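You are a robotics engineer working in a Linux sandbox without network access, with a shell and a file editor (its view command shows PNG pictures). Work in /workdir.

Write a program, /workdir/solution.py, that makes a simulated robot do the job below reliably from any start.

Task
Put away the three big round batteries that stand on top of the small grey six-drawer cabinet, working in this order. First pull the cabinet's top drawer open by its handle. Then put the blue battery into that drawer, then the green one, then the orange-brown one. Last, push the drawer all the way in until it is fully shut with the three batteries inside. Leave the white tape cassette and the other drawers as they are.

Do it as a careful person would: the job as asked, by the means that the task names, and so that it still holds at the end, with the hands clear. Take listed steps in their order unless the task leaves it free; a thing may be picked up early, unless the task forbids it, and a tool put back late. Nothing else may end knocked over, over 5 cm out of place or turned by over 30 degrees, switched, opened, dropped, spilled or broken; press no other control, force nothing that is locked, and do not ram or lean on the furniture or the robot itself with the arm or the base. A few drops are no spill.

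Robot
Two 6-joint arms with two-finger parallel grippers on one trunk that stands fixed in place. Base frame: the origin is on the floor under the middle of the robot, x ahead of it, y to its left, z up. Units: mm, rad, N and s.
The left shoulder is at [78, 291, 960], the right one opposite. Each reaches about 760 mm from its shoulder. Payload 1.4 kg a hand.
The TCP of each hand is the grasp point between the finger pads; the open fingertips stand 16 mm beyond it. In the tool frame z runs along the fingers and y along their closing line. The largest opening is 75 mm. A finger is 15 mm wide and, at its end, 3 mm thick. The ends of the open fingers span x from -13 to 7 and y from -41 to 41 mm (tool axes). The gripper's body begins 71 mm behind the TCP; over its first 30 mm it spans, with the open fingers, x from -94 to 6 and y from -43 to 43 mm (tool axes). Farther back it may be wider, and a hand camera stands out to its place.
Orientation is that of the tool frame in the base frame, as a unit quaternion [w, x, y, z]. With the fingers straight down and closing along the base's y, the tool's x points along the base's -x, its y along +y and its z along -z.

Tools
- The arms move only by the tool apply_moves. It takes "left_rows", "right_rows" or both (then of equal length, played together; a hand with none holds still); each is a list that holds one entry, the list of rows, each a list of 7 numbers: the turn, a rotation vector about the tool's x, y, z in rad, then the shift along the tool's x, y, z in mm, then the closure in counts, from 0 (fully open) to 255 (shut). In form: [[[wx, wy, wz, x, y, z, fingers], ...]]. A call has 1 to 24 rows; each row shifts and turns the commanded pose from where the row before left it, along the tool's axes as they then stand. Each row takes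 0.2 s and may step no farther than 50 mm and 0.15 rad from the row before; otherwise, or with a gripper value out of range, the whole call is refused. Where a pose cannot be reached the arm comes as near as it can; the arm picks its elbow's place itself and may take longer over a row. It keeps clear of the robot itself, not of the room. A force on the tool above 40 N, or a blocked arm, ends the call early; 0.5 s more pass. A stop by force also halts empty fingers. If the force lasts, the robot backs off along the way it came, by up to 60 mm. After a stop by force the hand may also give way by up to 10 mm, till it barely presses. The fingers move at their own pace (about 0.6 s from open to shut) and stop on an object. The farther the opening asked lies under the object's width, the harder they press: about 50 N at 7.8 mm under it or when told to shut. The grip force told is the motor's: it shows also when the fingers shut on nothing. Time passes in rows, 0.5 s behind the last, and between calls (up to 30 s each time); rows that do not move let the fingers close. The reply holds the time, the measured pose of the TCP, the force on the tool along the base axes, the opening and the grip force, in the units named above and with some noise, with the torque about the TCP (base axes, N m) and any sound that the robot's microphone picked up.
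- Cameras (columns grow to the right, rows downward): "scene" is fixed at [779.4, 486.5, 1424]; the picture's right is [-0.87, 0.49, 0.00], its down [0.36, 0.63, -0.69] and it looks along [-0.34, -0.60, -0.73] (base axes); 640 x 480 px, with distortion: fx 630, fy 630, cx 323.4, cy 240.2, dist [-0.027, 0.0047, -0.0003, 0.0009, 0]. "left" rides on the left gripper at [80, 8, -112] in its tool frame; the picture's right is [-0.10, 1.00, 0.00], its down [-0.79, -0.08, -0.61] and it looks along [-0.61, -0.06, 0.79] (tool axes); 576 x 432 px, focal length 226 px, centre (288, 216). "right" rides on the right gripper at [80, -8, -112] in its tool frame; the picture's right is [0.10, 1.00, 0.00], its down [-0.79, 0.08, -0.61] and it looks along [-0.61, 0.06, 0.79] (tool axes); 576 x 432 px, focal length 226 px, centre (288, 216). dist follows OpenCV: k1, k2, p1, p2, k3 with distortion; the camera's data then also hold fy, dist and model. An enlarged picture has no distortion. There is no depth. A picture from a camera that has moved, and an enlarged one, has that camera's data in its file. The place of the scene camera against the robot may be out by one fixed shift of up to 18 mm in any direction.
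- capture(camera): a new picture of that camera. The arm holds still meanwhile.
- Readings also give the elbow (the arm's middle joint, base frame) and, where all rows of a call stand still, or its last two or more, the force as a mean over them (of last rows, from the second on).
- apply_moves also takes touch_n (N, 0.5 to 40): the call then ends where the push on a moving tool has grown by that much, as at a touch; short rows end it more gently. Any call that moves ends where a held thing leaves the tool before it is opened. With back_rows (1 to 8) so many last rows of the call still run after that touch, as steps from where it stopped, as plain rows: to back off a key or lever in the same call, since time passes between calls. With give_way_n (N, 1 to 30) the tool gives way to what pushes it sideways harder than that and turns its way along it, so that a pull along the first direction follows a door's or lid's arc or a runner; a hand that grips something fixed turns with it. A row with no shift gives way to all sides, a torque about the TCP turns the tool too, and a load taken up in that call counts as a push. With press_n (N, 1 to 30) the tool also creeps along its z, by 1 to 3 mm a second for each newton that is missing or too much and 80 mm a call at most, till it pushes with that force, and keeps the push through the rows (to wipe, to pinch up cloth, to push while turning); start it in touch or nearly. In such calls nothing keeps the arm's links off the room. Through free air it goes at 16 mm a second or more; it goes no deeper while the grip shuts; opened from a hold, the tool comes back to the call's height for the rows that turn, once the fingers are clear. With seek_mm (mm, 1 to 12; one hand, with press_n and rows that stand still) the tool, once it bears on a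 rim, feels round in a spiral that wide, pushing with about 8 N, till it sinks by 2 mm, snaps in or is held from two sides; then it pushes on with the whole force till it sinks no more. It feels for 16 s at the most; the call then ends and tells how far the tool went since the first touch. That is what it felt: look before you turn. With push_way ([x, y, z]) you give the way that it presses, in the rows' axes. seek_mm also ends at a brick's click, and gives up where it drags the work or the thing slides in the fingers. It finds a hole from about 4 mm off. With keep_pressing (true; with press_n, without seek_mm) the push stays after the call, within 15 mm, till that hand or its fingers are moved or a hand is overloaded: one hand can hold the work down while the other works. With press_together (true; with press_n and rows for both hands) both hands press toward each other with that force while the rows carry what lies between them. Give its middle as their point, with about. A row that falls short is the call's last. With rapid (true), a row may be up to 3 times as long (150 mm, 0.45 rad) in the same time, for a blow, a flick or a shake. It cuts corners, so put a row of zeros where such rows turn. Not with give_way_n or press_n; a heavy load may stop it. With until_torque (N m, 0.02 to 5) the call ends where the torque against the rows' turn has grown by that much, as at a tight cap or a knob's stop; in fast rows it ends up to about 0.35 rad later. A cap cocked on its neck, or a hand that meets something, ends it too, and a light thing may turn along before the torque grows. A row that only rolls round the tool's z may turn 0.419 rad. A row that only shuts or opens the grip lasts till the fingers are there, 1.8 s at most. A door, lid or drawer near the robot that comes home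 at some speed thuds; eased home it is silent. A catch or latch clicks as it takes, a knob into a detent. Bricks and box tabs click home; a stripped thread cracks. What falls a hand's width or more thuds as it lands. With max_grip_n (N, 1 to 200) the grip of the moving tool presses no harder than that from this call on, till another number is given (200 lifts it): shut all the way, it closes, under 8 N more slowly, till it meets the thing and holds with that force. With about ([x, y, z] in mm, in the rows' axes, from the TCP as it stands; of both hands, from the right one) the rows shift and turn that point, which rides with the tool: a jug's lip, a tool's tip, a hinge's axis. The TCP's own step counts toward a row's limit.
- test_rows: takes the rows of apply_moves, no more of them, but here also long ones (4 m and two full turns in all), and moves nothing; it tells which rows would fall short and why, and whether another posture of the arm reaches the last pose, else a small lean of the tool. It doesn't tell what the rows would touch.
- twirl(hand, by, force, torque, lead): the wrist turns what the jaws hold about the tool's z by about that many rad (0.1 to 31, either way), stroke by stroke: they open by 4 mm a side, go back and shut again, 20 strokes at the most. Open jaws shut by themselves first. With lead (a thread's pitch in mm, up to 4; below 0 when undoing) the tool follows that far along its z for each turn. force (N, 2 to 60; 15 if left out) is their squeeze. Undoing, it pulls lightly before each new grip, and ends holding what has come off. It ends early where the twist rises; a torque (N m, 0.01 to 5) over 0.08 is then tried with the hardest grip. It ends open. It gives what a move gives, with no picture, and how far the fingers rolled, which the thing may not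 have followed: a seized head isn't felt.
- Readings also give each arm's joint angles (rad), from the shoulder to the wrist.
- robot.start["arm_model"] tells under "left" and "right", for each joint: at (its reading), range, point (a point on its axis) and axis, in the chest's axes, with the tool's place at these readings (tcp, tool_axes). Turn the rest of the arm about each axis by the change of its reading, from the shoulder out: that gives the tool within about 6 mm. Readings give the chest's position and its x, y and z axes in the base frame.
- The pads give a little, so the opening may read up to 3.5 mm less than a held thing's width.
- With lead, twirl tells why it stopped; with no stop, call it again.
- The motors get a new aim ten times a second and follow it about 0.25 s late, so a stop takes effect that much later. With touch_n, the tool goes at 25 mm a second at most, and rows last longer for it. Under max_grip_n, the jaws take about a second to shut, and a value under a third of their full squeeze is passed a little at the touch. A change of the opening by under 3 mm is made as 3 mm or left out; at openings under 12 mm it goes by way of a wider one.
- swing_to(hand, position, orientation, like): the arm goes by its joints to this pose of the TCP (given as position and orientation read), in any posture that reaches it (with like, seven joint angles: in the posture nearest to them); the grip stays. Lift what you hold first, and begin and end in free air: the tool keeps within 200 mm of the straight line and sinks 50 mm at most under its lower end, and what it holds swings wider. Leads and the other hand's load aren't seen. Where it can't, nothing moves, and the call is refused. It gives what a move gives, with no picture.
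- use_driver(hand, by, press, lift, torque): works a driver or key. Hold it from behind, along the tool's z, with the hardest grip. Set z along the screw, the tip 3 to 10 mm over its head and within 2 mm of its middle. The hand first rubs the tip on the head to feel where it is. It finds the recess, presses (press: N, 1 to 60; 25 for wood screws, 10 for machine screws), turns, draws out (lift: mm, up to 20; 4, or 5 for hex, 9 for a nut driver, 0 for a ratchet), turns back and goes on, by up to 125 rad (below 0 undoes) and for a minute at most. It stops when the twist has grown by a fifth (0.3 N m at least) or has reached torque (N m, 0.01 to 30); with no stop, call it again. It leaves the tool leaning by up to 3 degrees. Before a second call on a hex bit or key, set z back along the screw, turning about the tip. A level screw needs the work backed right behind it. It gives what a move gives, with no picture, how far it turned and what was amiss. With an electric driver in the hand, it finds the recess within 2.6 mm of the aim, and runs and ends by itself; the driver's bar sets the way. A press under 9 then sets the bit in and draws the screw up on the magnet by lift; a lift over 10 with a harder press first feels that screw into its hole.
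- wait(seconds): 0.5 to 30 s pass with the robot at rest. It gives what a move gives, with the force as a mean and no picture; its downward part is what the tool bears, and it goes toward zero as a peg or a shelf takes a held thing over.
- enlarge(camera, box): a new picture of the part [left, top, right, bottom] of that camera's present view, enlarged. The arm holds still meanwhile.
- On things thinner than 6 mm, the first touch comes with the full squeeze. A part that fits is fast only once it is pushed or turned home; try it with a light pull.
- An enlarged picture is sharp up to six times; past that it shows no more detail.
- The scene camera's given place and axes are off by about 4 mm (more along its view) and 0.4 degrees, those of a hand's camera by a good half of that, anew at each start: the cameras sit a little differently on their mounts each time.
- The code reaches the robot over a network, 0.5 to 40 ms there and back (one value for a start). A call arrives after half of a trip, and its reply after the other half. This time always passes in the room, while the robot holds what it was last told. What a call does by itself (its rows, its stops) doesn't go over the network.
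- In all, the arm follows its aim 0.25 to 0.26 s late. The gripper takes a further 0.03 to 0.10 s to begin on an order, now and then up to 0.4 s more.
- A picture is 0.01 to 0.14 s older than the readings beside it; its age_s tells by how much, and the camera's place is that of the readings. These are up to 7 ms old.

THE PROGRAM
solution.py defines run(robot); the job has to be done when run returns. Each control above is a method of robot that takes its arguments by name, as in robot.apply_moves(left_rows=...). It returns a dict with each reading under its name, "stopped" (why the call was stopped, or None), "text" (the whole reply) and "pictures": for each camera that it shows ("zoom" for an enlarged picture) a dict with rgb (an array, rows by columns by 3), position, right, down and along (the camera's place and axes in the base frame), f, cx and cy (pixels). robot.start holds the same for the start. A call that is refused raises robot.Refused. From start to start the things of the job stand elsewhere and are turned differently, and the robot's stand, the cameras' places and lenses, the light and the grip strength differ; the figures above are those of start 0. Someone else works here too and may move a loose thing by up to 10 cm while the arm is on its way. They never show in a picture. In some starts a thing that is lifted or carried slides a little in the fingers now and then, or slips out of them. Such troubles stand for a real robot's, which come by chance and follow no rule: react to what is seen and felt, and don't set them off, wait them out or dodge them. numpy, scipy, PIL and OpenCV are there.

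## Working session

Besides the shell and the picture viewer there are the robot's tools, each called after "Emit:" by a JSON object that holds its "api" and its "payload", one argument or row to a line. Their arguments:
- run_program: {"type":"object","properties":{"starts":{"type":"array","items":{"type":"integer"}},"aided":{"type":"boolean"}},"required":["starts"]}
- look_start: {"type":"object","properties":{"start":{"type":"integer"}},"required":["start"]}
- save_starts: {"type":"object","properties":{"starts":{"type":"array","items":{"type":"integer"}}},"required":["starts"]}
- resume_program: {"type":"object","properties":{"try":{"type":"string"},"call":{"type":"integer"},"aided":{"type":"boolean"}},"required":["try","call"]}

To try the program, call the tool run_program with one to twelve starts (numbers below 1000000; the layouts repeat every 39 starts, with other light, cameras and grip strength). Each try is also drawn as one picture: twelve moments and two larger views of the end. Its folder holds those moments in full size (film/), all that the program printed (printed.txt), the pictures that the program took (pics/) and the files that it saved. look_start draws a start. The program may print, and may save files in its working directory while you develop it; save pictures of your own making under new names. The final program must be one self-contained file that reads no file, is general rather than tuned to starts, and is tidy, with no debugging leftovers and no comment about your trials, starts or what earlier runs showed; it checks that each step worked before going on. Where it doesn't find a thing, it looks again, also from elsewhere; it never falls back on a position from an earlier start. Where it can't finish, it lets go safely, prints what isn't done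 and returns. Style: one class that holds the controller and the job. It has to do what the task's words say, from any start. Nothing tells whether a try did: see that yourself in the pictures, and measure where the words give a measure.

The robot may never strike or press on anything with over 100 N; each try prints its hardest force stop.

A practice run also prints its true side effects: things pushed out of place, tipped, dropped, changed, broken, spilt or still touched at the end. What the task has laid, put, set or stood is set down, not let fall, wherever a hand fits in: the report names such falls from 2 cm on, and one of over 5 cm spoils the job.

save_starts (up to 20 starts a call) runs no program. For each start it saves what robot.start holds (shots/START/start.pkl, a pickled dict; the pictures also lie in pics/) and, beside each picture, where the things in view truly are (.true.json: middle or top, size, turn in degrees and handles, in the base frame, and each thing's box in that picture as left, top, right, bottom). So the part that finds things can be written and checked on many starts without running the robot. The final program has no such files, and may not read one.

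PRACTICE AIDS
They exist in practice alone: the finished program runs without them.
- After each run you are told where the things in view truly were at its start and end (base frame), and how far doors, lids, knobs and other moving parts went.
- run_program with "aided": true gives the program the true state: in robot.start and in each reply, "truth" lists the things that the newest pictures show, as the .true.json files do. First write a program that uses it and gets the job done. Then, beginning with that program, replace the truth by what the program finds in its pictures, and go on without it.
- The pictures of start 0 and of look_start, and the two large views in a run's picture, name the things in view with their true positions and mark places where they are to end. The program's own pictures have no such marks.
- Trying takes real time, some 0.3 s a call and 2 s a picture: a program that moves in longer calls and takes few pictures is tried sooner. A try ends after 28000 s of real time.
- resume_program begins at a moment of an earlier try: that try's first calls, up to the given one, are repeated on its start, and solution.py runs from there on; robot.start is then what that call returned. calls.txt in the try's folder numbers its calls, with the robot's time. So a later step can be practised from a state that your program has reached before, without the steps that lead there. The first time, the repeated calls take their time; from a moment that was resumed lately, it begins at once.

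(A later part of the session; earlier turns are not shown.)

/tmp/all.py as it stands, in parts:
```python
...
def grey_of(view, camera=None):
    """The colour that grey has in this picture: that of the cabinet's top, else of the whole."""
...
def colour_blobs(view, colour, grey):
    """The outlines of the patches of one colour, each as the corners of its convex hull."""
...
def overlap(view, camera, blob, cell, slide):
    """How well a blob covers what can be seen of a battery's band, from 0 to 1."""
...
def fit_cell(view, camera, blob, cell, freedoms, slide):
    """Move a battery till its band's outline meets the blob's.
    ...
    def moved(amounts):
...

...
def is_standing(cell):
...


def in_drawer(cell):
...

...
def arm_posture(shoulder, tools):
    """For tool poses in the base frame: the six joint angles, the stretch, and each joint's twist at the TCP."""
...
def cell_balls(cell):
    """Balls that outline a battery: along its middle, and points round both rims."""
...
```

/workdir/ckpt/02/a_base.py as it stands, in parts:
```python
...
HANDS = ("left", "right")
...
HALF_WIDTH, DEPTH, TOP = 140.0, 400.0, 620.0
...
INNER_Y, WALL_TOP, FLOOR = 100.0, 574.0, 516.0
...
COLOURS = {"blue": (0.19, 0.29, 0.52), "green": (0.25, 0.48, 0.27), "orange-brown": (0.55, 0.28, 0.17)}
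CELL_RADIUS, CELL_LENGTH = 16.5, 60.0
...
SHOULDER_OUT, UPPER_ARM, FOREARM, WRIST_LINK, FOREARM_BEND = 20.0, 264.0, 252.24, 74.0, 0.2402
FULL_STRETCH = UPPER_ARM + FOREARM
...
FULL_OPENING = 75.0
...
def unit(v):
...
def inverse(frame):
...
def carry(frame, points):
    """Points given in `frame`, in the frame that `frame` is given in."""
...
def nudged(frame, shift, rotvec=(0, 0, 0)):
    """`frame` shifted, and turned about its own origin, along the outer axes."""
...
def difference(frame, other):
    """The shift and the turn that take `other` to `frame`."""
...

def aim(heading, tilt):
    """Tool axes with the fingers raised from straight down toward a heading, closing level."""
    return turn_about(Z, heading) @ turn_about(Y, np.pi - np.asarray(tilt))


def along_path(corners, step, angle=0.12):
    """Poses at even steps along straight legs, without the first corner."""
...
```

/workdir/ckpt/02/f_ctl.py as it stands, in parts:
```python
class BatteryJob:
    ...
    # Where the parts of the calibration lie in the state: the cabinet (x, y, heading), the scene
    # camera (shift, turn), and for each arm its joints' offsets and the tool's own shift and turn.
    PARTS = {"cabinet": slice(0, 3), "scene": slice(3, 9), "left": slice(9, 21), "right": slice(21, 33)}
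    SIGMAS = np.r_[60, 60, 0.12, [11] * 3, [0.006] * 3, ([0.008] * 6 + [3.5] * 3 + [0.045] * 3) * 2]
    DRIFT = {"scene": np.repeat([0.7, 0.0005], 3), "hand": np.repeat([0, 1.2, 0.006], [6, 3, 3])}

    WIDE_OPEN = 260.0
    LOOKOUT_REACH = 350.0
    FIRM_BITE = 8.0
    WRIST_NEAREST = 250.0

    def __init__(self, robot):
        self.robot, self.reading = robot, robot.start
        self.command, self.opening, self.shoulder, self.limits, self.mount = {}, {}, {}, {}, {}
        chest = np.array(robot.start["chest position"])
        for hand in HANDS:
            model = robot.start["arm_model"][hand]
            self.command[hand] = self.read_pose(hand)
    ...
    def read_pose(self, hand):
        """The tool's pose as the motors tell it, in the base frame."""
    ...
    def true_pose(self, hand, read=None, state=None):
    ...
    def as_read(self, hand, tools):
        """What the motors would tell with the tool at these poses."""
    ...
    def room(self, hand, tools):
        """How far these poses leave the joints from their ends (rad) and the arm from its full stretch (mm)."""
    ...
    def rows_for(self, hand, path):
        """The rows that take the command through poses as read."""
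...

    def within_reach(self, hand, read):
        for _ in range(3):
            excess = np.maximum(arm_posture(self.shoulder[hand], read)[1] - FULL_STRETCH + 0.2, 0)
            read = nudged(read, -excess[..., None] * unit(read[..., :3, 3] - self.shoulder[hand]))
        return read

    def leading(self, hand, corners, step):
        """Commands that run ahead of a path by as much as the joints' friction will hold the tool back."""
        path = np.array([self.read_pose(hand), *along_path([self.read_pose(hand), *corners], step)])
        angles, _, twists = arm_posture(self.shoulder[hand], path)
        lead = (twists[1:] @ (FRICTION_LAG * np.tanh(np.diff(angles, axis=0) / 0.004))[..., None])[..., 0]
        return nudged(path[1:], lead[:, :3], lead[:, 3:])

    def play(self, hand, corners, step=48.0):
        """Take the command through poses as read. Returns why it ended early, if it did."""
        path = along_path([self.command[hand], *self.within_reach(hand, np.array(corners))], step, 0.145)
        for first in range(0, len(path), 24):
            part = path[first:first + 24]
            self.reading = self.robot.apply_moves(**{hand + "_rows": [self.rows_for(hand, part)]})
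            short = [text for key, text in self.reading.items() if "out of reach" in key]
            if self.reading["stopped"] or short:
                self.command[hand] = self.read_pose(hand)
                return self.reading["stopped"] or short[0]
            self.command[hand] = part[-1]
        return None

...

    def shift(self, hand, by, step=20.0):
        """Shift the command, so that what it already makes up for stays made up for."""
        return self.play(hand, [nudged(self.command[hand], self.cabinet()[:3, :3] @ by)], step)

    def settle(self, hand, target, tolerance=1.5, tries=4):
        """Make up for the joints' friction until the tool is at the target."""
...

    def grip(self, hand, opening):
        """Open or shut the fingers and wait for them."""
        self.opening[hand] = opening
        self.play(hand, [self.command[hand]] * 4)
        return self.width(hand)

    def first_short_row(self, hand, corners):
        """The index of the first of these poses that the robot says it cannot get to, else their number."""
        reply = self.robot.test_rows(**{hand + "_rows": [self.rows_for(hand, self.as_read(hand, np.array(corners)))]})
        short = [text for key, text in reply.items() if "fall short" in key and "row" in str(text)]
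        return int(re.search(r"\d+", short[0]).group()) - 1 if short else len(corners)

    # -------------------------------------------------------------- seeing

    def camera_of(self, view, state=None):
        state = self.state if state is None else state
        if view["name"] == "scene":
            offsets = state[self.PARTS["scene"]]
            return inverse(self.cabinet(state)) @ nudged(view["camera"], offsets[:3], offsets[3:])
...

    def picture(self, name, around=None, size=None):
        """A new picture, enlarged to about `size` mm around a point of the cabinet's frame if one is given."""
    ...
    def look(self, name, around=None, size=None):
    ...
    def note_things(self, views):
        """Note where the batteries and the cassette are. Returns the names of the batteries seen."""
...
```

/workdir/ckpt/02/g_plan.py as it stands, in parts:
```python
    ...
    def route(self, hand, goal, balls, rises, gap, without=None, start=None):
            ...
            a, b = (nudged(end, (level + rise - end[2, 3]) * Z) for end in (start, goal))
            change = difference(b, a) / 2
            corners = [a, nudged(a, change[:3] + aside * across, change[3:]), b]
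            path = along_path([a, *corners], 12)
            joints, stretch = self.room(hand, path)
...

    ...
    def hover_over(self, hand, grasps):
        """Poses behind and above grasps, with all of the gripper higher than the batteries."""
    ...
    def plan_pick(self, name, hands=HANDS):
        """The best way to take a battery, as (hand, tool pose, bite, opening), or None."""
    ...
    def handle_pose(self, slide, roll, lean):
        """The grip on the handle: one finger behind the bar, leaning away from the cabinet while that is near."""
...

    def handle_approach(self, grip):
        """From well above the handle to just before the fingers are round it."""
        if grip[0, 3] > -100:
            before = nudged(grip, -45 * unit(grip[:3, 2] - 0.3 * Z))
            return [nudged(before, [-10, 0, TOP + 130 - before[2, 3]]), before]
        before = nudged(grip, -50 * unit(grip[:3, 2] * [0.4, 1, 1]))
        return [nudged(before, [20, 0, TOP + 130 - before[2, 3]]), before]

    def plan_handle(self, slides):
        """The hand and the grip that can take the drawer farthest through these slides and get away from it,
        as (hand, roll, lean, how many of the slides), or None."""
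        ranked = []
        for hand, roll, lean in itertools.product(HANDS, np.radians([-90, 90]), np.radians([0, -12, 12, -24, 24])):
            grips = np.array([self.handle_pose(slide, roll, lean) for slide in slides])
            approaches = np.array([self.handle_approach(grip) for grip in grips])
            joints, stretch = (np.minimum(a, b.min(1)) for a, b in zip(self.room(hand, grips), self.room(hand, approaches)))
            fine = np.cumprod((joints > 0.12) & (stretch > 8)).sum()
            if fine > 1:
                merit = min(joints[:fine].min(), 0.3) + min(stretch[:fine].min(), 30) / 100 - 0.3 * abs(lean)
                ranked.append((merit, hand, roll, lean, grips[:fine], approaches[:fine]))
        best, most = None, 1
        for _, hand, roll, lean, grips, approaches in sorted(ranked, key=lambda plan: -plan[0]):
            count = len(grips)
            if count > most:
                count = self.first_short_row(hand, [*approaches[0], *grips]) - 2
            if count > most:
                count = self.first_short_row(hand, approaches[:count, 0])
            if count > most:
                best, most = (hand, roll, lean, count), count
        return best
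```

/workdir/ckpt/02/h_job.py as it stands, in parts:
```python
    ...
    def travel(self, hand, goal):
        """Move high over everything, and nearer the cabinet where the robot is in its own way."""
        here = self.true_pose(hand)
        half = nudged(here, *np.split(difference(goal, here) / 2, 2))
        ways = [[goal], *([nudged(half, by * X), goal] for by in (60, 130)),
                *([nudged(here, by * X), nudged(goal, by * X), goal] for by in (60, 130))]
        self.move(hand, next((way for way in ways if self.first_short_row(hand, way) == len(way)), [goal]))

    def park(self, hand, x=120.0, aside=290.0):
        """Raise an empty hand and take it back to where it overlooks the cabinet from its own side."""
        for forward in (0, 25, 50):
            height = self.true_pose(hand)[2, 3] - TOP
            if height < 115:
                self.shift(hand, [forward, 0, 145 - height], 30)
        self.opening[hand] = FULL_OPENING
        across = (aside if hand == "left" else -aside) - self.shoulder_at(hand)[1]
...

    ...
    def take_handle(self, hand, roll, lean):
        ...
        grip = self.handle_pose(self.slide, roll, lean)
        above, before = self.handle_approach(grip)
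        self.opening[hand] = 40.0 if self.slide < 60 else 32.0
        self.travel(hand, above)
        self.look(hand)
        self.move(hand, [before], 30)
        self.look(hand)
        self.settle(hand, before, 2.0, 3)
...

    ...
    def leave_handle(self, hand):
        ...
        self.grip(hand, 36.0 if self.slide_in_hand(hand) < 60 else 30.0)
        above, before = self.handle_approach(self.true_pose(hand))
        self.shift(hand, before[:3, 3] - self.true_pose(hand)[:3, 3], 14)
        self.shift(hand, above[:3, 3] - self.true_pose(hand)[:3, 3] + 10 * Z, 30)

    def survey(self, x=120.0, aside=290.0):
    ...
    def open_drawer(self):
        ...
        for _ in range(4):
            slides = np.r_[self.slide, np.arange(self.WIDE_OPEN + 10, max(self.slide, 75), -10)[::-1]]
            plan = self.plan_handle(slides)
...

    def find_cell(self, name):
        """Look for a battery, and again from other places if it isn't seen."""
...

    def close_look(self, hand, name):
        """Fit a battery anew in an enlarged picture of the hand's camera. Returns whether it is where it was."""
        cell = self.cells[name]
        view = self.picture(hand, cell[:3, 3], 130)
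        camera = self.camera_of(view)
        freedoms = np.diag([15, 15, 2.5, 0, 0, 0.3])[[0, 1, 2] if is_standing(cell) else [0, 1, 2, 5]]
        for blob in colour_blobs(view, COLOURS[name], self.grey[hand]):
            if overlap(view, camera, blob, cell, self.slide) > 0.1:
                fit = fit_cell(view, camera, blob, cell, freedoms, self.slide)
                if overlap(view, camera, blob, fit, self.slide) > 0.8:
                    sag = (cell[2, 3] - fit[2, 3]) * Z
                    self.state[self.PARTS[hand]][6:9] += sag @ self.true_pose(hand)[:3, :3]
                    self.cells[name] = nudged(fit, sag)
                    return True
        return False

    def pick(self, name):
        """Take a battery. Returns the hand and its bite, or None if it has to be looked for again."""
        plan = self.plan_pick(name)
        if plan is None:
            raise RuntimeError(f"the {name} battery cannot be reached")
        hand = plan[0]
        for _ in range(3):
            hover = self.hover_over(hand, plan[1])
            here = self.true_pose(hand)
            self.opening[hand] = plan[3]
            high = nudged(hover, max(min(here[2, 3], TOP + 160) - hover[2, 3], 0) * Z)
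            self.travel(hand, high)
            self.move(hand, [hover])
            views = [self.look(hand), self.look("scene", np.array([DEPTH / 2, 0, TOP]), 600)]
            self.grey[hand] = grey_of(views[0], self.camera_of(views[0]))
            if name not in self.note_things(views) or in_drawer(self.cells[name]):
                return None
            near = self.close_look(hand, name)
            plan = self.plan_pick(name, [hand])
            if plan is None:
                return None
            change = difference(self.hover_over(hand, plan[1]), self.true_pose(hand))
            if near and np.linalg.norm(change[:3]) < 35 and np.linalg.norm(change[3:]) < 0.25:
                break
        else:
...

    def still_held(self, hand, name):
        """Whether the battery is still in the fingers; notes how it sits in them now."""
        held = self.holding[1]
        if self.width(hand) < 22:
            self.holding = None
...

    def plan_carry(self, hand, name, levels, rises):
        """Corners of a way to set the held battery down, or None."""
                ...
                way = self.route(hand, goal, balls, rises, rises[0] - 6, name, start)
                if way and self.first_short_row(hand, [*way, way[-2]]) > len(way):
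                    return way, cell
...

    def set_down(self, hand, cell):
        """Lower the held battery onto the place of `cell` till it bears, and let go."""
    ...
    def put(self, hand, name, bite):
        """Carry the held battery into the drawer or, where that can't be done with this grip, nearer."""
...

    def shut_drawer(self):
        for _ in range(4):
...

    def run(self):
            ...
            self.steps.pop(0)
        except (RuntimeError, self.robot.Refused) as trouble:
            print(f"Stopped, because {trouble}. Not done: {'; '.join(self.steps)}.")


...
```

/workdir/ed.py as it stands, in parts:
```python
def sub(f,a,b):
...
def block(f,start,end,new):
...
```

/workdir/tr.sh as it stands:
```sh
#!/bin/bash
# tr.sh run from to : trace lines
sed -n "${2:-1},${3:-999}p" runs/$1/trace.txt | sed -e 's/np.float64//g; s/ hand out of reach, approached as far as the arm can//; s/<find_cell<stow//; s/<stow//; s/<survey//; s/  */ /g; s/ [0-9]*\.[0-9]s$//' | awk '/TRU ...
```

```bash
cd /workdir; W=210 ./tr.sh 012_start15 | grep -v calibrate | grep -v TRUTH | sed -n '4,40p'; python3 chk.py 011 | cut -c1-400
```

```text
7 9.0 l 6 move<travel<park<open_drawer [ 16.5 292.6 922.9] F [-1 -5 -2] w 75.0
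9 10.5 r 5 move<travel<park<open_drawer [-419.1 -292. 919.1] F [-6 -1 -2] w 75.0
 > note_things b[181.5 -88. 650.2] g[168.1 84.2 650.2] o[ 57.8 -1.4 650.2] cass [327.7 0.9 640. ]
 > plan_handle left [90. 0.] 270.0
16 15.0 l 10 move<travel<take_handle<open_drawer [-72.2 0.6 750.4] F [-1 1 1] w 40.0
18 16.9 l 6 move<take_handle<open_drawer [-61.6 -0.8 595.1] F [-2 0 4] w 40.0
20 18.4 l 4 shift<take_handle<open_drawer [-40.4 -0.7 553.4] F [-3 -2 6] w 40.0
21 20.1 l 4 grip<take_handle<open_drawer [-41.1 -2.3 552.3] F [-2 -2 4] w 12.0
22 23.1 l 12 open_drawer [-49.7 -2.6 551.9] F [ 14 15 -23] w 11.7
23 27.6 l 20 open_drawer [-290.5 -2.2 553.2] F [0 3 1] w 12.0
24 28.3 l 1 leave_handle<open_drawer [-289.7 -2.9 552.9] F [0 0 0] w 12.0
25 29.8 l 4 grip<leave_handle<open_drawer [-291. -1.5 553. ] F [ 1 0 -1] w 29.9
26 31.1 l 4 shift<leave_handle<open_drawer [-295.3 1. 600.6] F [ 1 -1 -4] w 29.9
27 32.2 l 6 shift<leave_handle<open_drawer [-289.9 0.5 667.1] F [ 1 -3 -3] w 29.9 left: row 3 (row 3: the arm would meet the robot's body; short by 15.0 mm and 0.0 rad)
28 32.9 l 4 shift<park<open_drawer [-289.8 0.5 667. ] F [ 0 -2 -3] w 29.9 left: row 1 (row 1: the arm would meet the robot's body; short by 24.0 mm and 0.0 rad)
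29 33.6 l 4 shift<park<open_drawer [-289.8 0.5 667.1] F [ 1 -1 -3] w 29.9 left: row 1 (row 1: the arm would meet the robot's body; short by 26.0 mm and 0.0 rad)
30 34.3 l 4 shift<park<open_drawer [-289.8 0.1 667.8] F [ 0 -2 -4] w 29.9 left: row 1 (row 1: the arm would meet the robot's body; short by 26.0 mm and 0.0 rad)
31 test l (row 1: the arm would meet the robot's body; short
32 test l (row 1: the arm would meet the robot's body; short
33 test l (row 1: the arm would meet the robot's body; short
35 38.5 l 18 move<travel<park<open_drawer [ 21.2 293.2 924.5] F [3 5 1] w 75.0
37 39.2 r 1 move<travel<park<open_drawer [-419.1 -288.1 921.7] F [-7 -1 -2] w 75.0
 > measure_slide 246.0
42 41.2 r 1 move<travel<park [-417.3 -289.4 922.8] F [6 2 1] w 75.0
 > note_things b[181.5 -88. 650.1] g[166.2 83. 650.1] o[ 56.5 -2. 650.1] cass [327.8 1. 640. ]
 > plan_pick left [181.5 -88. 664.9] az -62 tilt 38 ((16.0), 75.0)
47 46.5 l 12 move<travel<pick [173.6 -74.5 780.3] F [-12 -4 2] w 75.0
48 47.4 l 2 move<pick [176.5 -75.1 719. ] F [3 1 0] w 75.0
 > note_things b[138.8 -59.9 648.6] g[167. 82.6 650.1] o[ 55.9 -3.4 650.1] cass [322.5 -1.6 640. ]
 > close_look True [138. -59.4 648.6]
 > plan_pick left [138. -59.4 663.4] az -32 tilt 25 ((16.0), 75.0)
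53 50.4 l 5 move<travel<pick [128. -51.9 713. ] F [ 0 1 -3] w 75.0
54 51.1 l 1 move<pick [129. -51.5 713.3] F [ 2 1 -1] w 75.0
 > note_things b[135.6 -59.6 649.3] g[166.7 84.1 650. ] o[ 56.1 -3.2 650.1] cass [327.2 -0. 640. ]
 > close_look True [136. -59.8 649.3]
 > plan_pick left [136. -59.8 664.1] az -33 tilt 25 ((16.0), 75.0)
58 54.0 l 5 move<pick [134.9 -58.7 670.8] F [-12 -2 5] w 75.0
011_start6 | OK | ['r44', 'r66b9', 'l38'] | weak2 F20 | 48:b moved (26, -58, 650)->(42, -107, 650) | 48:close_look False
011_start9 | ?? 245.3 [(181, 20, 650, 0), (186, 83, 650, 0), (124, 82, 650, 0)] | [] | weak0 F7 | 37:move<travel<park<s row 11: joint 6 at its end (1 is at the shoulder); short by 29.0 mm an
011_start12 | ?? 239.6 [(198, -39, 650, 0), (268, 112, 650, 0), (200, 115, 650, 0)] | [] | weak0 F21 | 37:move<travel<park<s row 13: joint 6 at its end (1 is at the shoulder); short by 17.0 mm an
011_start18 | OK | ['r25', 'r63b9', 'r32'] | weak1 F18 | 34:shift<leave_handle row 4: the arm would meet the robot's body; short by 9.0 mm and 0.0 ra
011_start26 | ?? 243.2 [(200, -95, 650, 0), (297, -112, 650, 0), (132, 40, 650, 0)] | [] | weak0 F19 | 37:move<travel<park<s row 13: joint 6 at its end (1 is at the shoulder); short by 37.0 mm an
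011_start28 | OK | ['r18', 'r38', 'l38'] | weak1 F24
011_start29 | OK | ['r25', 'r63b9n', 'r49'] | weak1 F18 | slide 181.0 vs 186.2
011_start38 | OK | ['r38', 'r66b9', 'l32'] | weak1 F23
```

```bash
cd /workdir; python3 - <<'E'
from ed import *
sub('a_base.py','''def aim(heading, tilt):''','''def halfway(frame, other):
    return nudged(frame, *np.split(difference(other, frame) / 2, 2))


def aim(heading, tilt):''')
block('f_ctl.py','    def within_reach','    def leading','''    def within_reach(self, hand, read):
        """Poses as read, drawn back on the level where the arm is too short for them."""
        for _ in range(4):
            excess = np.maximum(arm_posture(self.shoulder[hand], read)[1] - FULL_STRETCH + 0.3, 0)
            read = nudged(read, -excess[..., None] * unit((read[..., :3, 3] - self.shoulder[hand]) * [1, 1, 0]))
        return read

    def eased(self, hand, path):
        """A path with its rows halved wherever a stretched arm's elbow would turn so fast that the hand sways."""
        for _ in range(5):
            bend = arm_posture(self.shoulder[hand], np.array(path))[0][:, 2] - FOREARM_BEND
            for i in np.flatnonzero(np.abs(np.diff(np.log(bend + 0.2))) > 0.1)[::-1]:
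                path.insert(i + 1, halfway(path[i], path[i + 1]))
        return path

''')
block('f_ctl.py','    def play','    def shift','''    def play(self, hand, corners, step=48.0, **options):
        """Take the command through poses as read and let the arm come to rest. Returns why it ended early, if so."""
        path = along_path([self.command[hand], *self.within_reach(hand, np.array(corners))], step, 0.145)
        path = self.eased(hand, [self.command[hand], *path])[1:] + [path[-1]] * self.REST_ROWS
        for first in range(0, len(path), 24):
            part = path[first:first + 24]
            self.reading = self.robot.apply_moves(**{hand + "_rows": [self.rows_for(hand, part)]}, **options)
            short = [text for key, text in self.reading.items() if "out of reach" in key]
            if self.reading["stopped"] or short:
                self.command[hand] = self.read_pose(hand)
                return self.reading["stopped"] or short[0]
            self.command[hand] = part[-1]
        return None

    def move(self, hand, corners, step=38.0):
        trouble = self.play(hand, self.leading(hand, self.as_read(hand, np.array(corners)), step))
        if trouble:
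            raise InterruptedError(f"the {hand} arm was stopped: {trouble}")

''')
block('f_ctl.py','    def grip','    def first_short_row','''    def grip(self, hand, opening, force=200.0):
        """Open or shut the fingers and wait for them."""
        self.opening[hand] = opening
        self.play(hand, [self.command[hand]], max_grip_n=force)
        return self.width(hand)

''')
sub('f_ctl.py','''    FIRM_BITE = 8.0
''','''    REST_ROWS = 3
    FIRM_BITE = 8.0
    LIGHT_GRIP = 7.0
''')
sub('h_job.py','''        half = nudged(here, *np.split(difference(goal, here) / 2, 2))
        ways = [[goal], *([nudged(half, by * X), goal] for by in (60, 130)),''','''        ways = [[goal], *([nudged(halfway(here, goal), by * X), goal] for by in (60, 130)),''')
sub('g_plan.py','''            change = difference(b, a) / 2
            corners = [a, nudged(a, change[:3] + aside * across, change[3:]), b]
''','''            corners = [a, nudged(halfway(a, b), aside * across), b]
''')
block('g_plan.py','    def handle_approach','    def plan_handle','''    def handle_approach(self, grip):
        """From well above the handle to just before the fingers are round it."""
        if grip[0, 3] > -120:
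            before = nudged(grip, -45 * unit(grip[:3, 2] - 0.3 * Z))
            offsets = (-10, 130), (-5, 20)
        else:
            before = nudged(grip, -50 * unit(grip[:3, 2] * [0.4, 1, 1]))
            offsets = (80, 130), (2, 12)
        return [*(nudged(before, [x, 0, TOP + z - before[2, 3]]) for x, z in offsets), before]

''')
block('g_plan.py','    def plan_handle',None,'''    def plan_handle(self, slides):
        """The hand and the grip that can take the drawer farthest through these slides and get away from it,
        as (hand, roll, lean, how many of the slides), or None."""
        ranked = []
        for hand, roll, lean in itertools.product(HANDS, np.radians([-90, 90]), np.radians([0, -12, 12, -24, 24])):
            grips = [self.handle_pose(slide, roll, lean) for slide in slides]
            ways = np.array([[*self.handle_approach(grip), grip] for grip in grips])
            joints, stretch = (room.min(1) for room in self.room(hand, ways))
            fine = np.cumprod((joints > 0.12) & (stretch > 8)).sum()
            if fine > 1:
                merit = min(joints[:fine].min(), 0.3) + min(stretch[:fine].min(), 30) / 100 - 0.3 * abs(lean)
                ranked.append((merit, hand, roll, lean, ways[:fine]))
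        best, most = None, 1
        for _, hand, roll, lean, ways in sorted(ranked, key=lambda plan: -plan[0]):
            count = len(ways)
            if count > most:
                count = self.first_short_row(hand, [*ways[0, :3], *ways[:, 3]]) - 3
            while count > most and not self.can_pass(hand, along_path(ways[count - 1], 25)):
                count -= 1
            if count > most:
                best, most = (hand, roll, lean, count), count
        return best

''')
sub('f_ctl.py','''    # -------------------------------------------------------------- seeing
''','''    def can_pass(self, hand, corners):
        return self.first_short_row(hand, corners) == len(corners)

    # -------------------------------------------------------------- seeing
''')
sub('h_job.py','if self.first_short_row(hand, way) == len(way)), [goal]))','if self.can_pass(hand, way)), [goal]))')
sub('h_job.py','self.first_short_row(hand, [*way, way[-2]]) > len(way):','self.can_pass(hand, [*way, way[-2]]):')
sub('h_job.py','''        for forward in (0, 25, 50):
            height = self.true_pose(hand)[2, 3] - TOP
            if height < 115:
                self.shift(hand, [forward, 0, 145 - height], 30)
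''','''        for forward in (0, 60, 140):
            height = self.true_pose(hand)[2, 3] - TOP
            if height < 115:
                self.shift(hand, [forward, 0, 145 - height], 30)
''')
sub('h_job.py','''        above, before = self.handle_approach(grip)
        self.opening[hand] = 40.0 if self.slide < 60 else 32.0
        self.travel(hand, above)
        self.look(hand)
        self.move(hand, [before], 30)
''','''        above, clear, before = self.handle_approach(grip)
        self.opening[hand] = 40.0 if self.slide < 60 else 32.0
        self.travel(hand, above)
        self.look(hand)
        self.move(hand, [clear, before], 30)
''')
sub('h_job.py','''        above, before = self.handle_approach(self.true_pose(hand))
        self.shift(hand, before[:3, 3] - self.true_pose(hand)[:3, 3], 14)
        self.shift(hand, above[:3, 3] - self.true_pose(hand)[:3, 3] + 10 * Z, 30)
''','''        above, clear, before = self.handle_approach(self.true_pose(hand))
        for corner, step in ((before, 14), (nudged(clear, 5 * Z), 20), (above, 30)):
            self.shift(hand, corner[:3, 3] - self.true_pose(hand)[:3, 3], step)
''')
sub('h_job.py','np.arange(self.WIDE_OPEN + 10, max(self.slide, 75), -10)','np.arange(self.WIDE_OPEN + 10, max(self.slide, 85), -10)')
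block('h_job.py','    def close_look','    def still_held','''    def close_look(self, hand, name):
        """Correct the hand's place by how its camera sees a battery. Returns whether that is about where it was."""
        cell = self.cells[name]
        view = self.picture(hand, cell[:3, 3], 130)
        camera = self.camera_of(view)
        freedoms = np.diag([5, 5, 5, 0, 0, 0.3])[[0, 1, 2] if is_standing(cell) else [0, 1, 2, 5]]
        for blob in colour_blobs(view, COLOURS[name], self.grey[hand]):
            if overlap(view, camera, blob, cell, self.slide) > 0.1:
                fit = fit_cell(view, camera, blob, cell, freedoms, self.slide)
                error = cell[:3, 3] - fit[:3, 3]
                if overlap(view, camera, blob, fit, self.slide) > 0.8 and np.linalg.norm(error) < 16:
                    self.state[self.PARTS[hand]][6:9] += error @ self.true_pose(hand)[:3, :3]
                    self.cells[name] = nudged(fit, error)
                    return True
        return False

    def hover(self, name, plan):
        """Bring the hand over a battery, following it if it has been moved. Returns the plan as it then stands."""
        hand = plan[0]
        for _ in range(3):
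            hover = self.hover_over(hand, plan[1])
            self.opening[hand] = plan[3]
            self.travel(hand, nudged(hover, max(min(self.true_pose(hand)[2, 3], TOP + 160) - hover[2, 3], 0) * Z))
            self.move(hand, [hover])
            views = [self.look(hand), self.look("scene", np.array([DEPTH / 2, 0, TOP]), 600)]
            self.grey[hand] = grey_of(views[0], self.camera_of(views[0]))
            if name not in self.note_things(views) or in_drawer(self.cells[name]):
                return None
            seen = self.close_look(hand, name)
            plan = self.plan_pick(name, [hand])
            if plan is None:
                return None
            change = difference(self.hover_over(hand, plan[1]), self.true_pose(hand))
            if seen and np.linalg.norm(change[:3]) < 35 and np.linalg.norm(change[3:]) < 0.25:
                return plan
        return None

    def pick(self, name, plan):
        """Try to take a battery; one that only the fingers' ends can reach is pinched lightly."""
        plan = self.hover(name, plan)
        if plan is None:
            return
        hand, grasp, bite, self.opening[hand] = plan
        self.move(hand, [self.hover_over(hand, grasp), nudged(grasp, 6 * Z)], 15)
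        if not self.close_look(hand, name):
            return
        firm = bite >= self.FIRM_BITE
        if firm:
            self.settle(hand, grasp)
        else:
            self.settle(hand, nudged(grasp, (self.FIRM_BITE - bite) * unit(grasp[:3, 2] * [1, 1, 0])))
            self.grip(hand, 2 * CELL_RADIUS + 14)
            if not self.close_look(hand, name):
                return
            self.settle(hand, nudged(grasp, (self.FIRM_BITE - bite) * unit(grasp[:3, 2] * [1, 1, 0])), 1.0)
        held = inverse(self.true_pose(hand)) @ self.cells[name]
        held[1, 3] = 0
        wanted = CELL_LENGTH if abs(held[1, 2]) > 0.7 else 2 * CELL_RADIUS
        width = self.grip(hand, 0) if firm else self.grip(hand, wanted - 10, self.LIGHT_GRIP)
        if wanted - 8 < width < wanted + 4:
            self.holding, self.firm = (hand, held), firm
        else:
            self.grip(hand, FULL_OPENING)

''')
sub('h_job.py','if self.width(hand) < 22:','if self.width(hand) < 2 * CELL_RADIUS - 8.5:')
block('h_job.py','    def put','    def shut_drawer','''    def put(self, name, levels):
        """Carry the held battery to the first of these levels that it can be set down on with this grip."""
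        hand, held = self.holding
        rises = (22, 40, 60, 82, 105)
        tool = self.true_pose(hand)
        low = carry(tool, cell_balls(held)[:, :3])[:, 2].min() - TOP
        lifted = nudged(tool, max(rises[0] - low, 0) * Z)
        self.move(hand, [lifted], 7)
        planned_for, cell = None, self.cells[name]
        for _ in range(4):
            if not self.still_held(hand, name):
                return
            held = self.holding[1]
            if planned_for is not None and np.abs(difference(held, planned_for) / np.repeat([5, 0.08], 3)).max() < 1:
                break
            plan = self.plan_carry(hand, name, levels, rises)
            if plan is None:
                break
            (way, cell), planned_for = plan, held
            self.move(hand, way[:-1], 20)
            self.look(hand)
        self.set_down(hand, cell)
        self.cells[name] = cell

    def stow(self, name):
        for _ in range(10):
            try:
                if not self.holding:
                    if in_drawer(self.find_cell(name)):
                        print(f"The {name} battery is in the drawer.")
                        return
                    plan = self.plan_pick(name)
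                    if plan is None:
                        raise RuntimeError(f"the {name} battery cannot be reached")
                    self.pick(name, plan)
                if self.holding:
                    self.put(name, (FLOOR, TOP) if self.firm else (TOP,))
            except InterruptedError as trouble:
                print(f"Trying again, because {trouble}.")
        raise RuntimeError(f"the {name} battery could not be put away")

''')
sub('h_job.py','except (RuntimeError, self.robot.Refused) as trouble','except (RuntimeError, InterruptedError, self.robot.Refused) as trouble')
E
./build.sh dev
```

```text
(no output)
```

Emit:
{"api": "run_program", "payload": {
  "starts": [10,11,1,16,15],
  "aided": true
}}

```text
start 10: the program ran to its end; ended at 152 s after 116 calls; force stops 0; side effects: none; picture: runs/016_start10/film.png
truly, at the start (base frame, mm): top manuals cabinet drawer middle [698.0, 30.0, 537.0], slid to 0.0 (shut 0.0, open 315.0); d cell middle [705.0, 6.0, 650.0], turned 174.0 degrees; d cell middle [758.0, -67.0, 650.0], turned 51.0 degrees; d cell middle [634.0, 66.0, 650.0], turned -134.0 degrees; dehumidifier power button middle [612.0, -415.0, 920.0], slid to -0.0 (shut 0.0, open 4.0)
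truly, at the end (base frame, mm): top manuals cabinet drawer middle [457.0, 30.0, 537.0], slid to 240.9 (shut 0.0, open 315.0); d cell middle [530.0, -14.0, 545.0], turned 161.0 degrees; top manuals cabinet drawer inside top [530.0, 30.0, 516.0], turned -90.0 degrees; d cell middle [815.0, -50.0, 635.0], turned 157.0 degrees; d cell middle [634.0, 66.0, 650.0], turned -134.0 degrees; dehumidifier power button middle [612.0, -415.0, 920.0], slid to -0.0 (shut 0.0, open 4.0); furnace service switch middle [475.0, 598.0, 780.0], turned to 50.0 degrees (shut 0.0, open 50.0); humidity dial middle [605.0, -620.0, 912.0], turned to 70.0 degrees (shut 0.0, open 140.0); furnace burner door middle [298.0, 643.0, 1160.0], turned to 0.0 degrees (shut 0.0, open 100.0)
truly, parts that move: top manuals cabinet drawer slides from 0 (shut) to 315 (open) mm: 0 at the start, 0 to 241 on the way, 240.9 at the end; dehumidifier power button slides from 0 (shut) to 4 (open) mm: -0 at the start, -0 to -0 on the way, -0 at the end; furnace burner door turns from 0 (shut) to 100 (open) degrees: 0 at the start, 0 to 0 on the way, 0 at the end; second manuals cabinet drawer slides from 0 (shut) to 315 (open) mm: 0 at the start, 0 to 0 on the way, 0 at the end; third manuals cabinet drawer slides from 0 (shut) to 315 (open) mm: 0 at the start, 0 to 0 on the way, 0 at the end; fourth manuals cabinet drawer slides from 0 (shut) to 315 (open) mm: 0 at the start, 0 to 0 on the way, 0 at the end; fifth manuals cabinet drawer slides from 0 (shut) to 315 (open) mm: 0 at the start, 0 to 0 on the way, 0 at the end; furnace service switch turns from 0 (shut) to 50 (open) degrees: 50 at the start, 50 to 50 on the way, 50 at the end
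The drawer is 0 mm open.
The drawer is 241 mm open.
The blue battery is in the drawer.
Stopped, because the green battery cannot be reached. Not done: put the green battery in; put the orange-brown battery in; shut the drawer.

start 11: the program ran to its end; ended at 267 s after 196 calls; force stops 0; side effects: none; picture: runs/016_start11/film.png
truly, at the start (base frame, mm): top manuals cabinet drawer middle [648.0, -70.0, 537.0], slid to 0.0 (shut 0.0, open 315.0); d cell middle [666.0, -43.0, 650.0], turned -78.0 degrees; d cell middle [637.0, 41.0, 650.0], turned -146.0 degrees; d cell middle [751.0, -75.0, 650.0], turned -161.0 degrees; dehumidifier power button middle [562.0, -515.0, 920.0], slid to -0.0 (shut 0.0, open 4.0)
truly, at the end (base frame, mm): top manuals cabinet drawer middle [428.0, -70.0, 537.0], slid to 220.0 (shut 0.0, open 315.0); d cell middle [480.0, -24.0, 545.0], turned -68.0 degrees; top manuals cabinet drawer inside top [501.0, -70.0, 516.0], turned -90.0 degrees; d cell middle [407.0, -85.0, 545.0], turned 158.0 degrees; d cell middle [761.0, -74.0, 650.0], turned -149.0 degrees; dehumidifier power button middle [562.0, -515.0, 920.0], slid to -0.0 (shut 0.0, open 4.0); furnace service switch middle [425.0, 498.0, 780.0], turned to 50.0 degrees (shut 0.0, open 50.0); furnace burner door middle [248.0, 543.0, 1160.0], turned to 0.0 degrees (shut 0.0, open 100.0)
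truly, parts that move: top manuals cabinet drawer slides from 0 (shut) to 315 (open) mm: 0 at the start, 0 to 220 on the way, 220 at the end; dehumidifier power button slides from 0 (shut) to 4 (open) mm: -0 at the start, -0 to -0 on the way, -0 at the end; furnace burner door turns from 0 (shut) to 100 (open) degrees: 0 at the start, 0 to 0 on the way, 0 at the end; second manuals cabinet drawer slides from 0 (shut) to 315 (open) mm: 0 at the start, 0 to 0 on the way, 0 at the end; third manuals cabinet drawer slides from 0 (shut) to 315 (open) mm: 0 at the start, 0 to 0 on the way, 0 at the end; fourth manuals cabinet drawer slides from 0 (shut) to 315 (open) mm: 0 at the start, 0 to 0 on the way, 0 at the end; fifth manuals cabinet drawer slides from 0 (shut) to 315 (open) mm: 0 at the start, 0 to 0 on the way, 0 at the end; furnace service switch turns from 0 (shut) to 50 (open) degrees: 50 at the start, 50 to 50 on the way, 50 at the end
The drawer is 220 mm open.
The blue battery is in the drawer.
The green battery is in the drawer.
Stopped, because the orange-brown battery cannot be reached. Not done: put the orange-brown battery in; shut the drawer.

start 1: the program ran to its end; ended at 252 s after 191 calls; force stops 0; side effects: none; picture: runs/016_start1/film.png
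truly, at the start (base frame, mm): top manuals cabinet drawer middle [698.0, -70.0, 537.0], slid to 0.0 (shut 0.0, open 315.0); d cell middle [789.0, -197.0, 650.0], turned 92.0 degrees; d cell middle [621.0, -68.0, 650.0], turned 101.0 degrees; d cell middle [632.0, 19.0, 650.0], turned 133.0 degrees; dehumidifier power button middle [612.0, -515.0, 920.0], slid to -0.0 (shut 0.0, open 4.0)
truly, at the end (base frame, mm): top manuals cabinet drawer middle [698.0, -70.0, 537.0], slid to 0.0 (shut 0.0, open 315.0); d cell middle [784.0, -22.0, 545.0], turned 120.0 degrees; d cell middle [754.0, -108.0, 545.0], turned 152.0 degrees; d cell middle [703.0, -30.0, 545.0], turned 69.0 degrees; dehumidifier power button middle [612.0, -515.0, 920.0], slid to -0.0 (shut 0.0, open 4.0); furnace service switch middle [475.0, 498.0, 780.0], turned to 50.0 degrees (shut 0.0, open 50.0); furnace burner door middle [298.0, 543.0, 1160.0], turned to 0.0 degrees (shut 0.0, open 100.0)
truly, parts that move: top manuals cabinet drawer slides from 0 (shut) to 315 (open) mm: 0 at the start, 0 to 248.3 on the way, 0 at the end; dehumidifier power button slides from 0 (shut) to 4 (open) mm: -0 at the start, -0 to -0 on the way, -0 at the end; furnace burner door turns from 0 (shut) to 100 (open) degrees: 0 at the start, 0 to 0 on the way, 0 at the end; second manuals cabinet drawer slides from 0 (shut) to 315 (open) mm: 0 at the start, 0 to 0 on the way, 0 at the end; third manuals cabinet drawer slides from 0 (shut) to 315 (open) mm: 0 at the start, 0 to 0 on the way, 0 at the end; fourth manuals cabinet drawer slides from 0 (shut) to 315 (open) mm: 0 at the start, 0 to 0 on the way, 0 at the end; fifth manuals cabinet drawer slides from 0 (shut) to 315 (open) mm: 0 at the start, 0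 to 0 on the way, 0 at the end; furnace service switch turns from 0 (shut) to 50 (open) degrees: 50 at the start, 50 to 50 on the way, 50 at the end
The drawer is 248 mm open.
Trying again, because the right arm was stopped: stopped in row 8 (right hand): the held thing left the tool; the commanded pose is now the measured one.
The blue battery is in the drawer.
The green battery is in the drawer.
The orange-brown battery is in the drawer.
The drawer is shut.

start 16: the program ran to its end; ended at 300 s after 235 calls; force stops 0; side effects: none; picture: runs/016_start16/film.png
truly, at the start (base frame, mm): top manuals cabinet drawer middle [648.0, -170.0, 537.0], slid to 0.0 (shut 0.0, open 315.0); d cell middle [716.0, -147.0, 650.0], turned 177.0 degrees; d cell middle [783.0, -166.0, 650.0], turned 167.0 degrees; d cell middle [770.0, -97.0, 650.0], turned 155.0 degrees; furnace service switch middle [425.0, 398.0, 780.0], turned to 50.0 degrees (shut 0.0, open 50.0)
truly, at the end (base frame, mm): top manuals cabinet drawer middle [431.0, -170.0, 537.0], slid to 216.5 (shut 0.0, open 315.0); d cell middle [474.0, -178.0, 545.0], turned -143.0 degrees; top manuals cabinet drawer inside top [505.0, -170.0, 516.0], turned -90.0 degrees; d cell middle [407.0, -207.0, 545.0], turned 165.0 degrees; d cell middle [781.0, -89.0, 650.0], turned 154.0 degrees; dehumidifier power button middle [562.0, -615.0, 920.0], slid to -0.0 (shut 0.0, open 4.0); furnace service switch middle [425.0, 398.0, 780.0], turned to 50.0 degrees (shut 0.0, open 50.0); furnace burner door middle [248.0, 443.0, 1160.0], turned to 0.0 degrees (shut 0.0, open 100.0)
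truly, parts that move: top manuals cabinet drawer slides from 0 (shut) to 315 (open) mm: 0 at the start, 0 to 216.5 on the way, 216.5 at the end; furnace service switch turns from 0 (shut) to 50 (open) degrees: 50 at the start, 50 to 50 on the way, 50 at the end; furnace burner door turns from 0 (shut) to 100 (open) degrees: 0 at the start, 0 to 0 on the way, 0 at the end; second manuals cabinet drawer slides from 0 (shut) to 315 (open) mm: 0 at the start, 0 to 0 on the way, 0 at the end; third manuals cabinet drawer slides from 0 (shut) to 315 (open) mm: 0 at the start, 0 to 0 on the way, 0 at the end; fourth manuals cabinet drawer slides from 0 (shut) to 315 (open) mm: 0 at the start, 0 to 0 on the way, 0 at the end; fifth manuals cabinet drawer slides from 0 (shut) to 315 (open) mm: 0 at the start, 0 to 0 on the way, 0 at the end; dehumidifier power button slides from 0 (shut) to 4 (open) mm: -0 at the start, -0 to -0 on the way, -0 at the end
The drawer is 217 mm open.
The blue battery is in the drawer.
The green battery is in the drawer.
Trying again, because the right arm was stopped: stopped in row 4 (right hand): the held thing left the tool; the commanded pose is now the measured one.
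Trying again, because the right arm was stopped: stopped in row 6 (right hand): the held thing left the tool; the commanded pose is now the measured one.
Stopped, because the orange-brown battery cannot be reached. Not done: put the orange-brown battery in; shut the drawer.

start 15: the program ran to its end; ended at 203 s after 157 calls; force stops 0; side effects: none; picture: runs/016_start15/film.png
truly, at the start (base frame, mm): top manuals cabinet drawer middle [543.0, 444.0, 537.0], slid to 0.0 (shut 0.0, open 315.0); d cell middle [650.0, 426.0, 650.0], turned -42.0 degrees; d cell middle [519.0, 539.0, 650.0], turned 63.0 degrees; d cell middle [501.0, 400.0, 650.0], turned -3.0 degrees
truly, at the end (base frame, mm): top manuals cabinet drawer middle [543.0, 444.0, 537.0], slid to 0.0 (shut 0.0, open 315.0); d cell middle [621.0, 434.0, 545.0], turned -79.0 degrees; d cell middle [541.0, 511.0, 545.0], turned 3.0 degrees; d cell middle [552.0, 408.0, 545.0], turned 7.0 degrees; furnace service switch middle [-16.0, 688.0, 780.0], turned to 50.0 degrees (shut 0.0, open 50.0)
truly, parts that move: top manuals cabinet drawer slides from 0 (shut) to 315 (open) mm: 0 at the start, 0 to 243.5 on the way, 0 at the end; second manuals cabinet drawer slides from 0 (shut) to 315 (open) mm: 0 at the start, 0 to 0 on the way, 0 at the end; third manuals cabinet drawer slides from 0 (shut) to 315 (open) mm: 0 at the start, 0 to 0 on the way, 0 at the end; fourth manuals cabinet drawer slides from 0 (shut) to 315 (open) mm: 0 at the start, 0 to 0 on the way, 0 at the end; fifth manuals cabinet drawer slides from 0 (shut) to 315 (open) mm: 0 at the start, 0 to 0 on the way, 0 at the end; furnace service switch turns from 0 (shut) to 50 (open) degrees: 50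 at the start, 50 to 50 on the way, 50 at the end; dehumidifier power button slides from 0 (shut) to 4 (open) mm: -0 at the start, -0 to -0 on the way, -0 at the end
The drawer is 244 mm open.
The blue battery is in the drawer.
The green battery is in the drawer.
The orange-brown battery is in the drawer.
The drawer is shut.
```

```bash
cd /workdir; python3 chk.py 016 | cut -c1-700
```

```text
016_start1 | OK | ['r66b4', 'r66b4', 'r59', 'r32', 'l44'] | weak1 F16 | 63:move<put<stow stopped in row 8 (right hand): the held thing left the tool; the comma | 64:still_held False
016_start10 | ?? 240.9 [(-50, -44, 545, 0), (235, -80, 635, 90), (54, 36, 650, 0)] | ['l59', 'r66b9', 'r66b9'] | weak0 F13 | 109:g tilt (235, -80, 635, 90) | 113:plan_pick None
016_start11 | ?? 220.0 [(-50, 46, 545, 0), (-123, -15, 545, 0), (231, -4, 650, 0)] | ['r54', 'l44', 'r68b0', 'r68b0', 'r68b0', 'r68b2', 'r68b2', 'r68b2', 'r68b2', 'r68b2', 'r68b2'] | weak0 F21 | 187:o moved (221, -5, 650)->(231, -4, 650) | 193:plan_pick None
016_start15 | OK | ['l38', 'l18', 'l18'] | weak1 F29
016_start16 | ?? 216.5 [(-56, -8, 545, 0), (-123, -37, 545, 0), (251, 81, 650, 0)] | ['r54', 'r66b4n', 'r66b4n', 'r18', 'r68b2', 'r68b2', 'r66b4', 'r66b4', 'r68b0', 'r68b0', 'r68b0'] | weak0 F13 | 176:move<put<stow stopped in row 4 (right hand): the held thing left the tool; the comma | 177:still_held False | 200:move<put<stow stopped in row 6 (right hand): the held thing left the tool; the comma | 201:still_held False | 232:plan_pick None
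```

```bash
cd /workdir; W=170 ./tr.sh 016_start10 | grep -v calibrate | sed -n '6,22p'; echo ...;  W=150 ./tr.sh 016_start10 | grep -v calibrate | tail -42 | sed -e "s/'slide': [0-9.]*, 'cells': //"
```

```text
9 13.4 r 7 move<travel<park<open_drawer [-172. -295. 914.7] F [-3 2 -1] w 75.0
 > note_things b[124.2 -24.2 650. ] g[177.4 -97.4 650.1] o[ 53.1 35.9 650.1] cass [230. 0.5 640. ]
 > plan_handle left [90. 0.] 270.0
16 19.0 l 13 move<travel<take_handle<open_drawer [-72.3 -0.2 749.6] F [-3 3 2] w 40.0
18 21.6 l 9 move<take_handle<open_drawer [-61.9 -0.3 595.7] F [-4 2 5] w 40.0
20 23.8 l 7 shift<take_handle<open_drawer [-36.8 -1.4 554.2] F [-5 3 4] w 40.0
21 25.1 l 4 settle<take_handle<open_drawer [-41. 0.6 551.1] F [0 1 0] w 40.0
22 26.5 l 4 settle<take_handle<open_drawer [-43. 2.1 549.8] F [ 2 -2 -1] w 40.0
23 27.8 l 4 settle<take_handle<open_drawer [-46.4 4.4 547.4] F [ 3 -3 -5] w 40.0
24 29.1 l 4 leave_handle<take_handle<open_drawer [-46.7 4.2 546.9] F [ 3 -2 -1] w 40.0
25 30.4 l 4 grip<leave_handle<take_handle<open_drawer [-47.7 5.5 546.3] F [-2 0 0] w 36.0
26 32.4 l 7 shift<leave_handle<take_handle<open_drawer [-68.2 6.7 581.6] F [ 4 -2 -4] w 36.0
 TRUTH 26 {'slide': 0.2, 'cells': [(125, -24, 650, 0), (178, -97, 650, 0), (54, 36, 650, 0)]}
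27 34.3 l 7 shift<leave_handle<take_handle<open_drawer [-69.2 2.9 646.2] F [ 4 -3 -3] w 36.0
28 36.2 l 7 shift<leave_handle<take_handle<open_drawer [-76.5 2.4 750.6] F [ 4 -3 -2] w 36.0
30 39.3 l 13 move<travel<park<open_drawer [-173.5 292.5 916. ] F [ 2 0 -1] w 75.0
32 41.0 r 6 move<travel<park<open_drawer [-174.3 -286.1 916.6] F [-4 1 -2] w 75.0
...
 TRUTH 76 {[(114, -18, 651, 4), (178, -97, 650, 0), (54, 36, 650, 0)]}
 > still_held True [ 3.9 -0.9 4.3] tilt -56.6
 > plan_carry [-56.7 -40.5 558.3] az -34 tilt 57 via [ 34.8 -77.9 684.8] cell [-56. -42. 546.2]
79 102.3 l 19 move<put [-64.9 -33.3 668.9] F [ 4 -2 -5] w 31.4
 TRUTH 79 {[(-58, -34, 653, 5), (178, -97, 650, 0), (54, 36, 650, 0)]}
 > still_held True [ 3.8 -0.8 4.6] tilt -56.9
82 105.2 l 10 move<set_down<put [-62. -34.7 560.4] F [-3 2 3] w 31.4
 TRUTH 82 {[(-56, -38, 547, 3), (178, -97, 650, 0), (54, 36, 650, 0)]}
83 106.5 l 4 settle<set_down<put [-59.4 -37.8 563.5] F [-1 2 1] w 31.4
 TRUTH 83 {[(-53, -41, 549, 3), (178, -97, 650, 0), (54, 36, 650, 0)]}
84 107.8 l 4 settle<set_down<put [-59.3 -38.3 563.9] F [-1 2 -1] w 31.4
 TRUTH 84 {[(-53, -41, 550, 3), (178, -97, 650, 0), (54, 36, 650, 0)]}
85 109.3 l 5 shift<set_down<put [-55.2 -41.6 566.6] F [-2 1 2] w 31.4
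 TRUTH 85 {[(-49, -45, 553, 2), (178, -97, 650, 0), (54, 36, 650, 0)]}
86 110.7 l 4 shift<set_down<put [-56.4 -40.6 561.8] F [-3 2 3] w 31.4
 TRUTH 86 {[(-50, -44, 548, 2), (178, -97, 650, 0), (54, 36, 650, 0)]}
87 112.0 l 4 shift<set_down<put [-55.4 -41.6 559.8] F [-2 3 3] w 31.4
 TRUTH 87 {[(-49, -45, 546, 2), (178, -97, 650, 0), (54, 36, 650, 0)]}
88 113.5 l 4 grip<set_down<put [-52.7 -44.6 563.1] F [-1 1 3] w 54.4
 TRUTH 88 {[(-50, -44, 545, 0), (178, -97, 650, 0), (54, 36, 650, 0)]}
89 116.0 l 10 shift<park [-47.6 -47.9 762.2] F [ 4 -2 -2] w 54.4
91 119.3 l 14 move<travel<park [-171.6 294.1 910.3] F [ 0 0 -2] w 75.0
 > note_things b[-51.2 -45.8 546.2] g[176.5 -98.1 650.1] o[ 52.5 34.8 650. ] cass [229.5 0.5 640. ]
 > note_things b[-51.8 -45.9 546.2] g[176.3 -97.9 650.1] o[ 52.4 34.4 650. ] cass [229.5 0.5 640. ]
 > plan_pick right [ 164.4 -102.9 677.1] az 23 tilt 68 ((2.0), 75.0)
99 127.3 r 17 move<travel<hover<pick [ 142.1 -113.1 780.9] F [-7 -2 1] w 75.0
100 128.6 r 4 move<hover<pick [ 142.4 -112.8 748.4] F [-6 -2 4] w 75.0
 > note_things b[-50.7 -45.5 546.2] g[177.5 -97.9 650.1] o[ 53.3 35.5 650.1] cass [228.3 -7.7 640. ]
 > close_look True [177.5 -97.9 650.1]
 > plan_pick right [ 171.6 -100.4 673.7] az 23 tilt 66 ((9.0), 75.0)
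104 133.9 r 18 move<pick [ 171.7 -101.9 680.3] F [-10 -3 6] w 75.0
 > close_look True [177.5 -97.9 650.1]
106 136.2 r 8 settle<pick [ 156.4 -105.9 651.5] F [-1 -1 -4] w 75.0
107 137.5 r 4 settle<pick [ 164.6 -102.9 674.9] F [-1 -1 -2] w 75.0
108 138.8 r 4 settle<pick [ 163. -103. 668.4] F [-1 0 -4] w 75.0
109 140.5 r 4 grip<pick [ 166.3 -101.9 675.2] F [-1 0 -2] w 0.0
 TRUTH 109 {[(-50, -44, 545, 0), (235, -80, 635, 90), (54, 36, 650, 0)]}
110 142.4 r 4 grip<pick [ 166.8 -101.4 677.2] F [ 0 -1 -2] w 74.8
111 146.4 r 17 shift<park [ 171.2 -100. 769.4] F [ 6 1 -3] w 74.8
113 151.3 r 22 move<travel<park [-169. -284.7 914.6] F [4 0 1] w 74.8
 > note_things b[-51.3 -45.8 546.2] g[240.5 -64.8 636.4] L62 o[ 53. 35. 650.] cass [229.6 0.6 640. ]
 > plan_pick None
```

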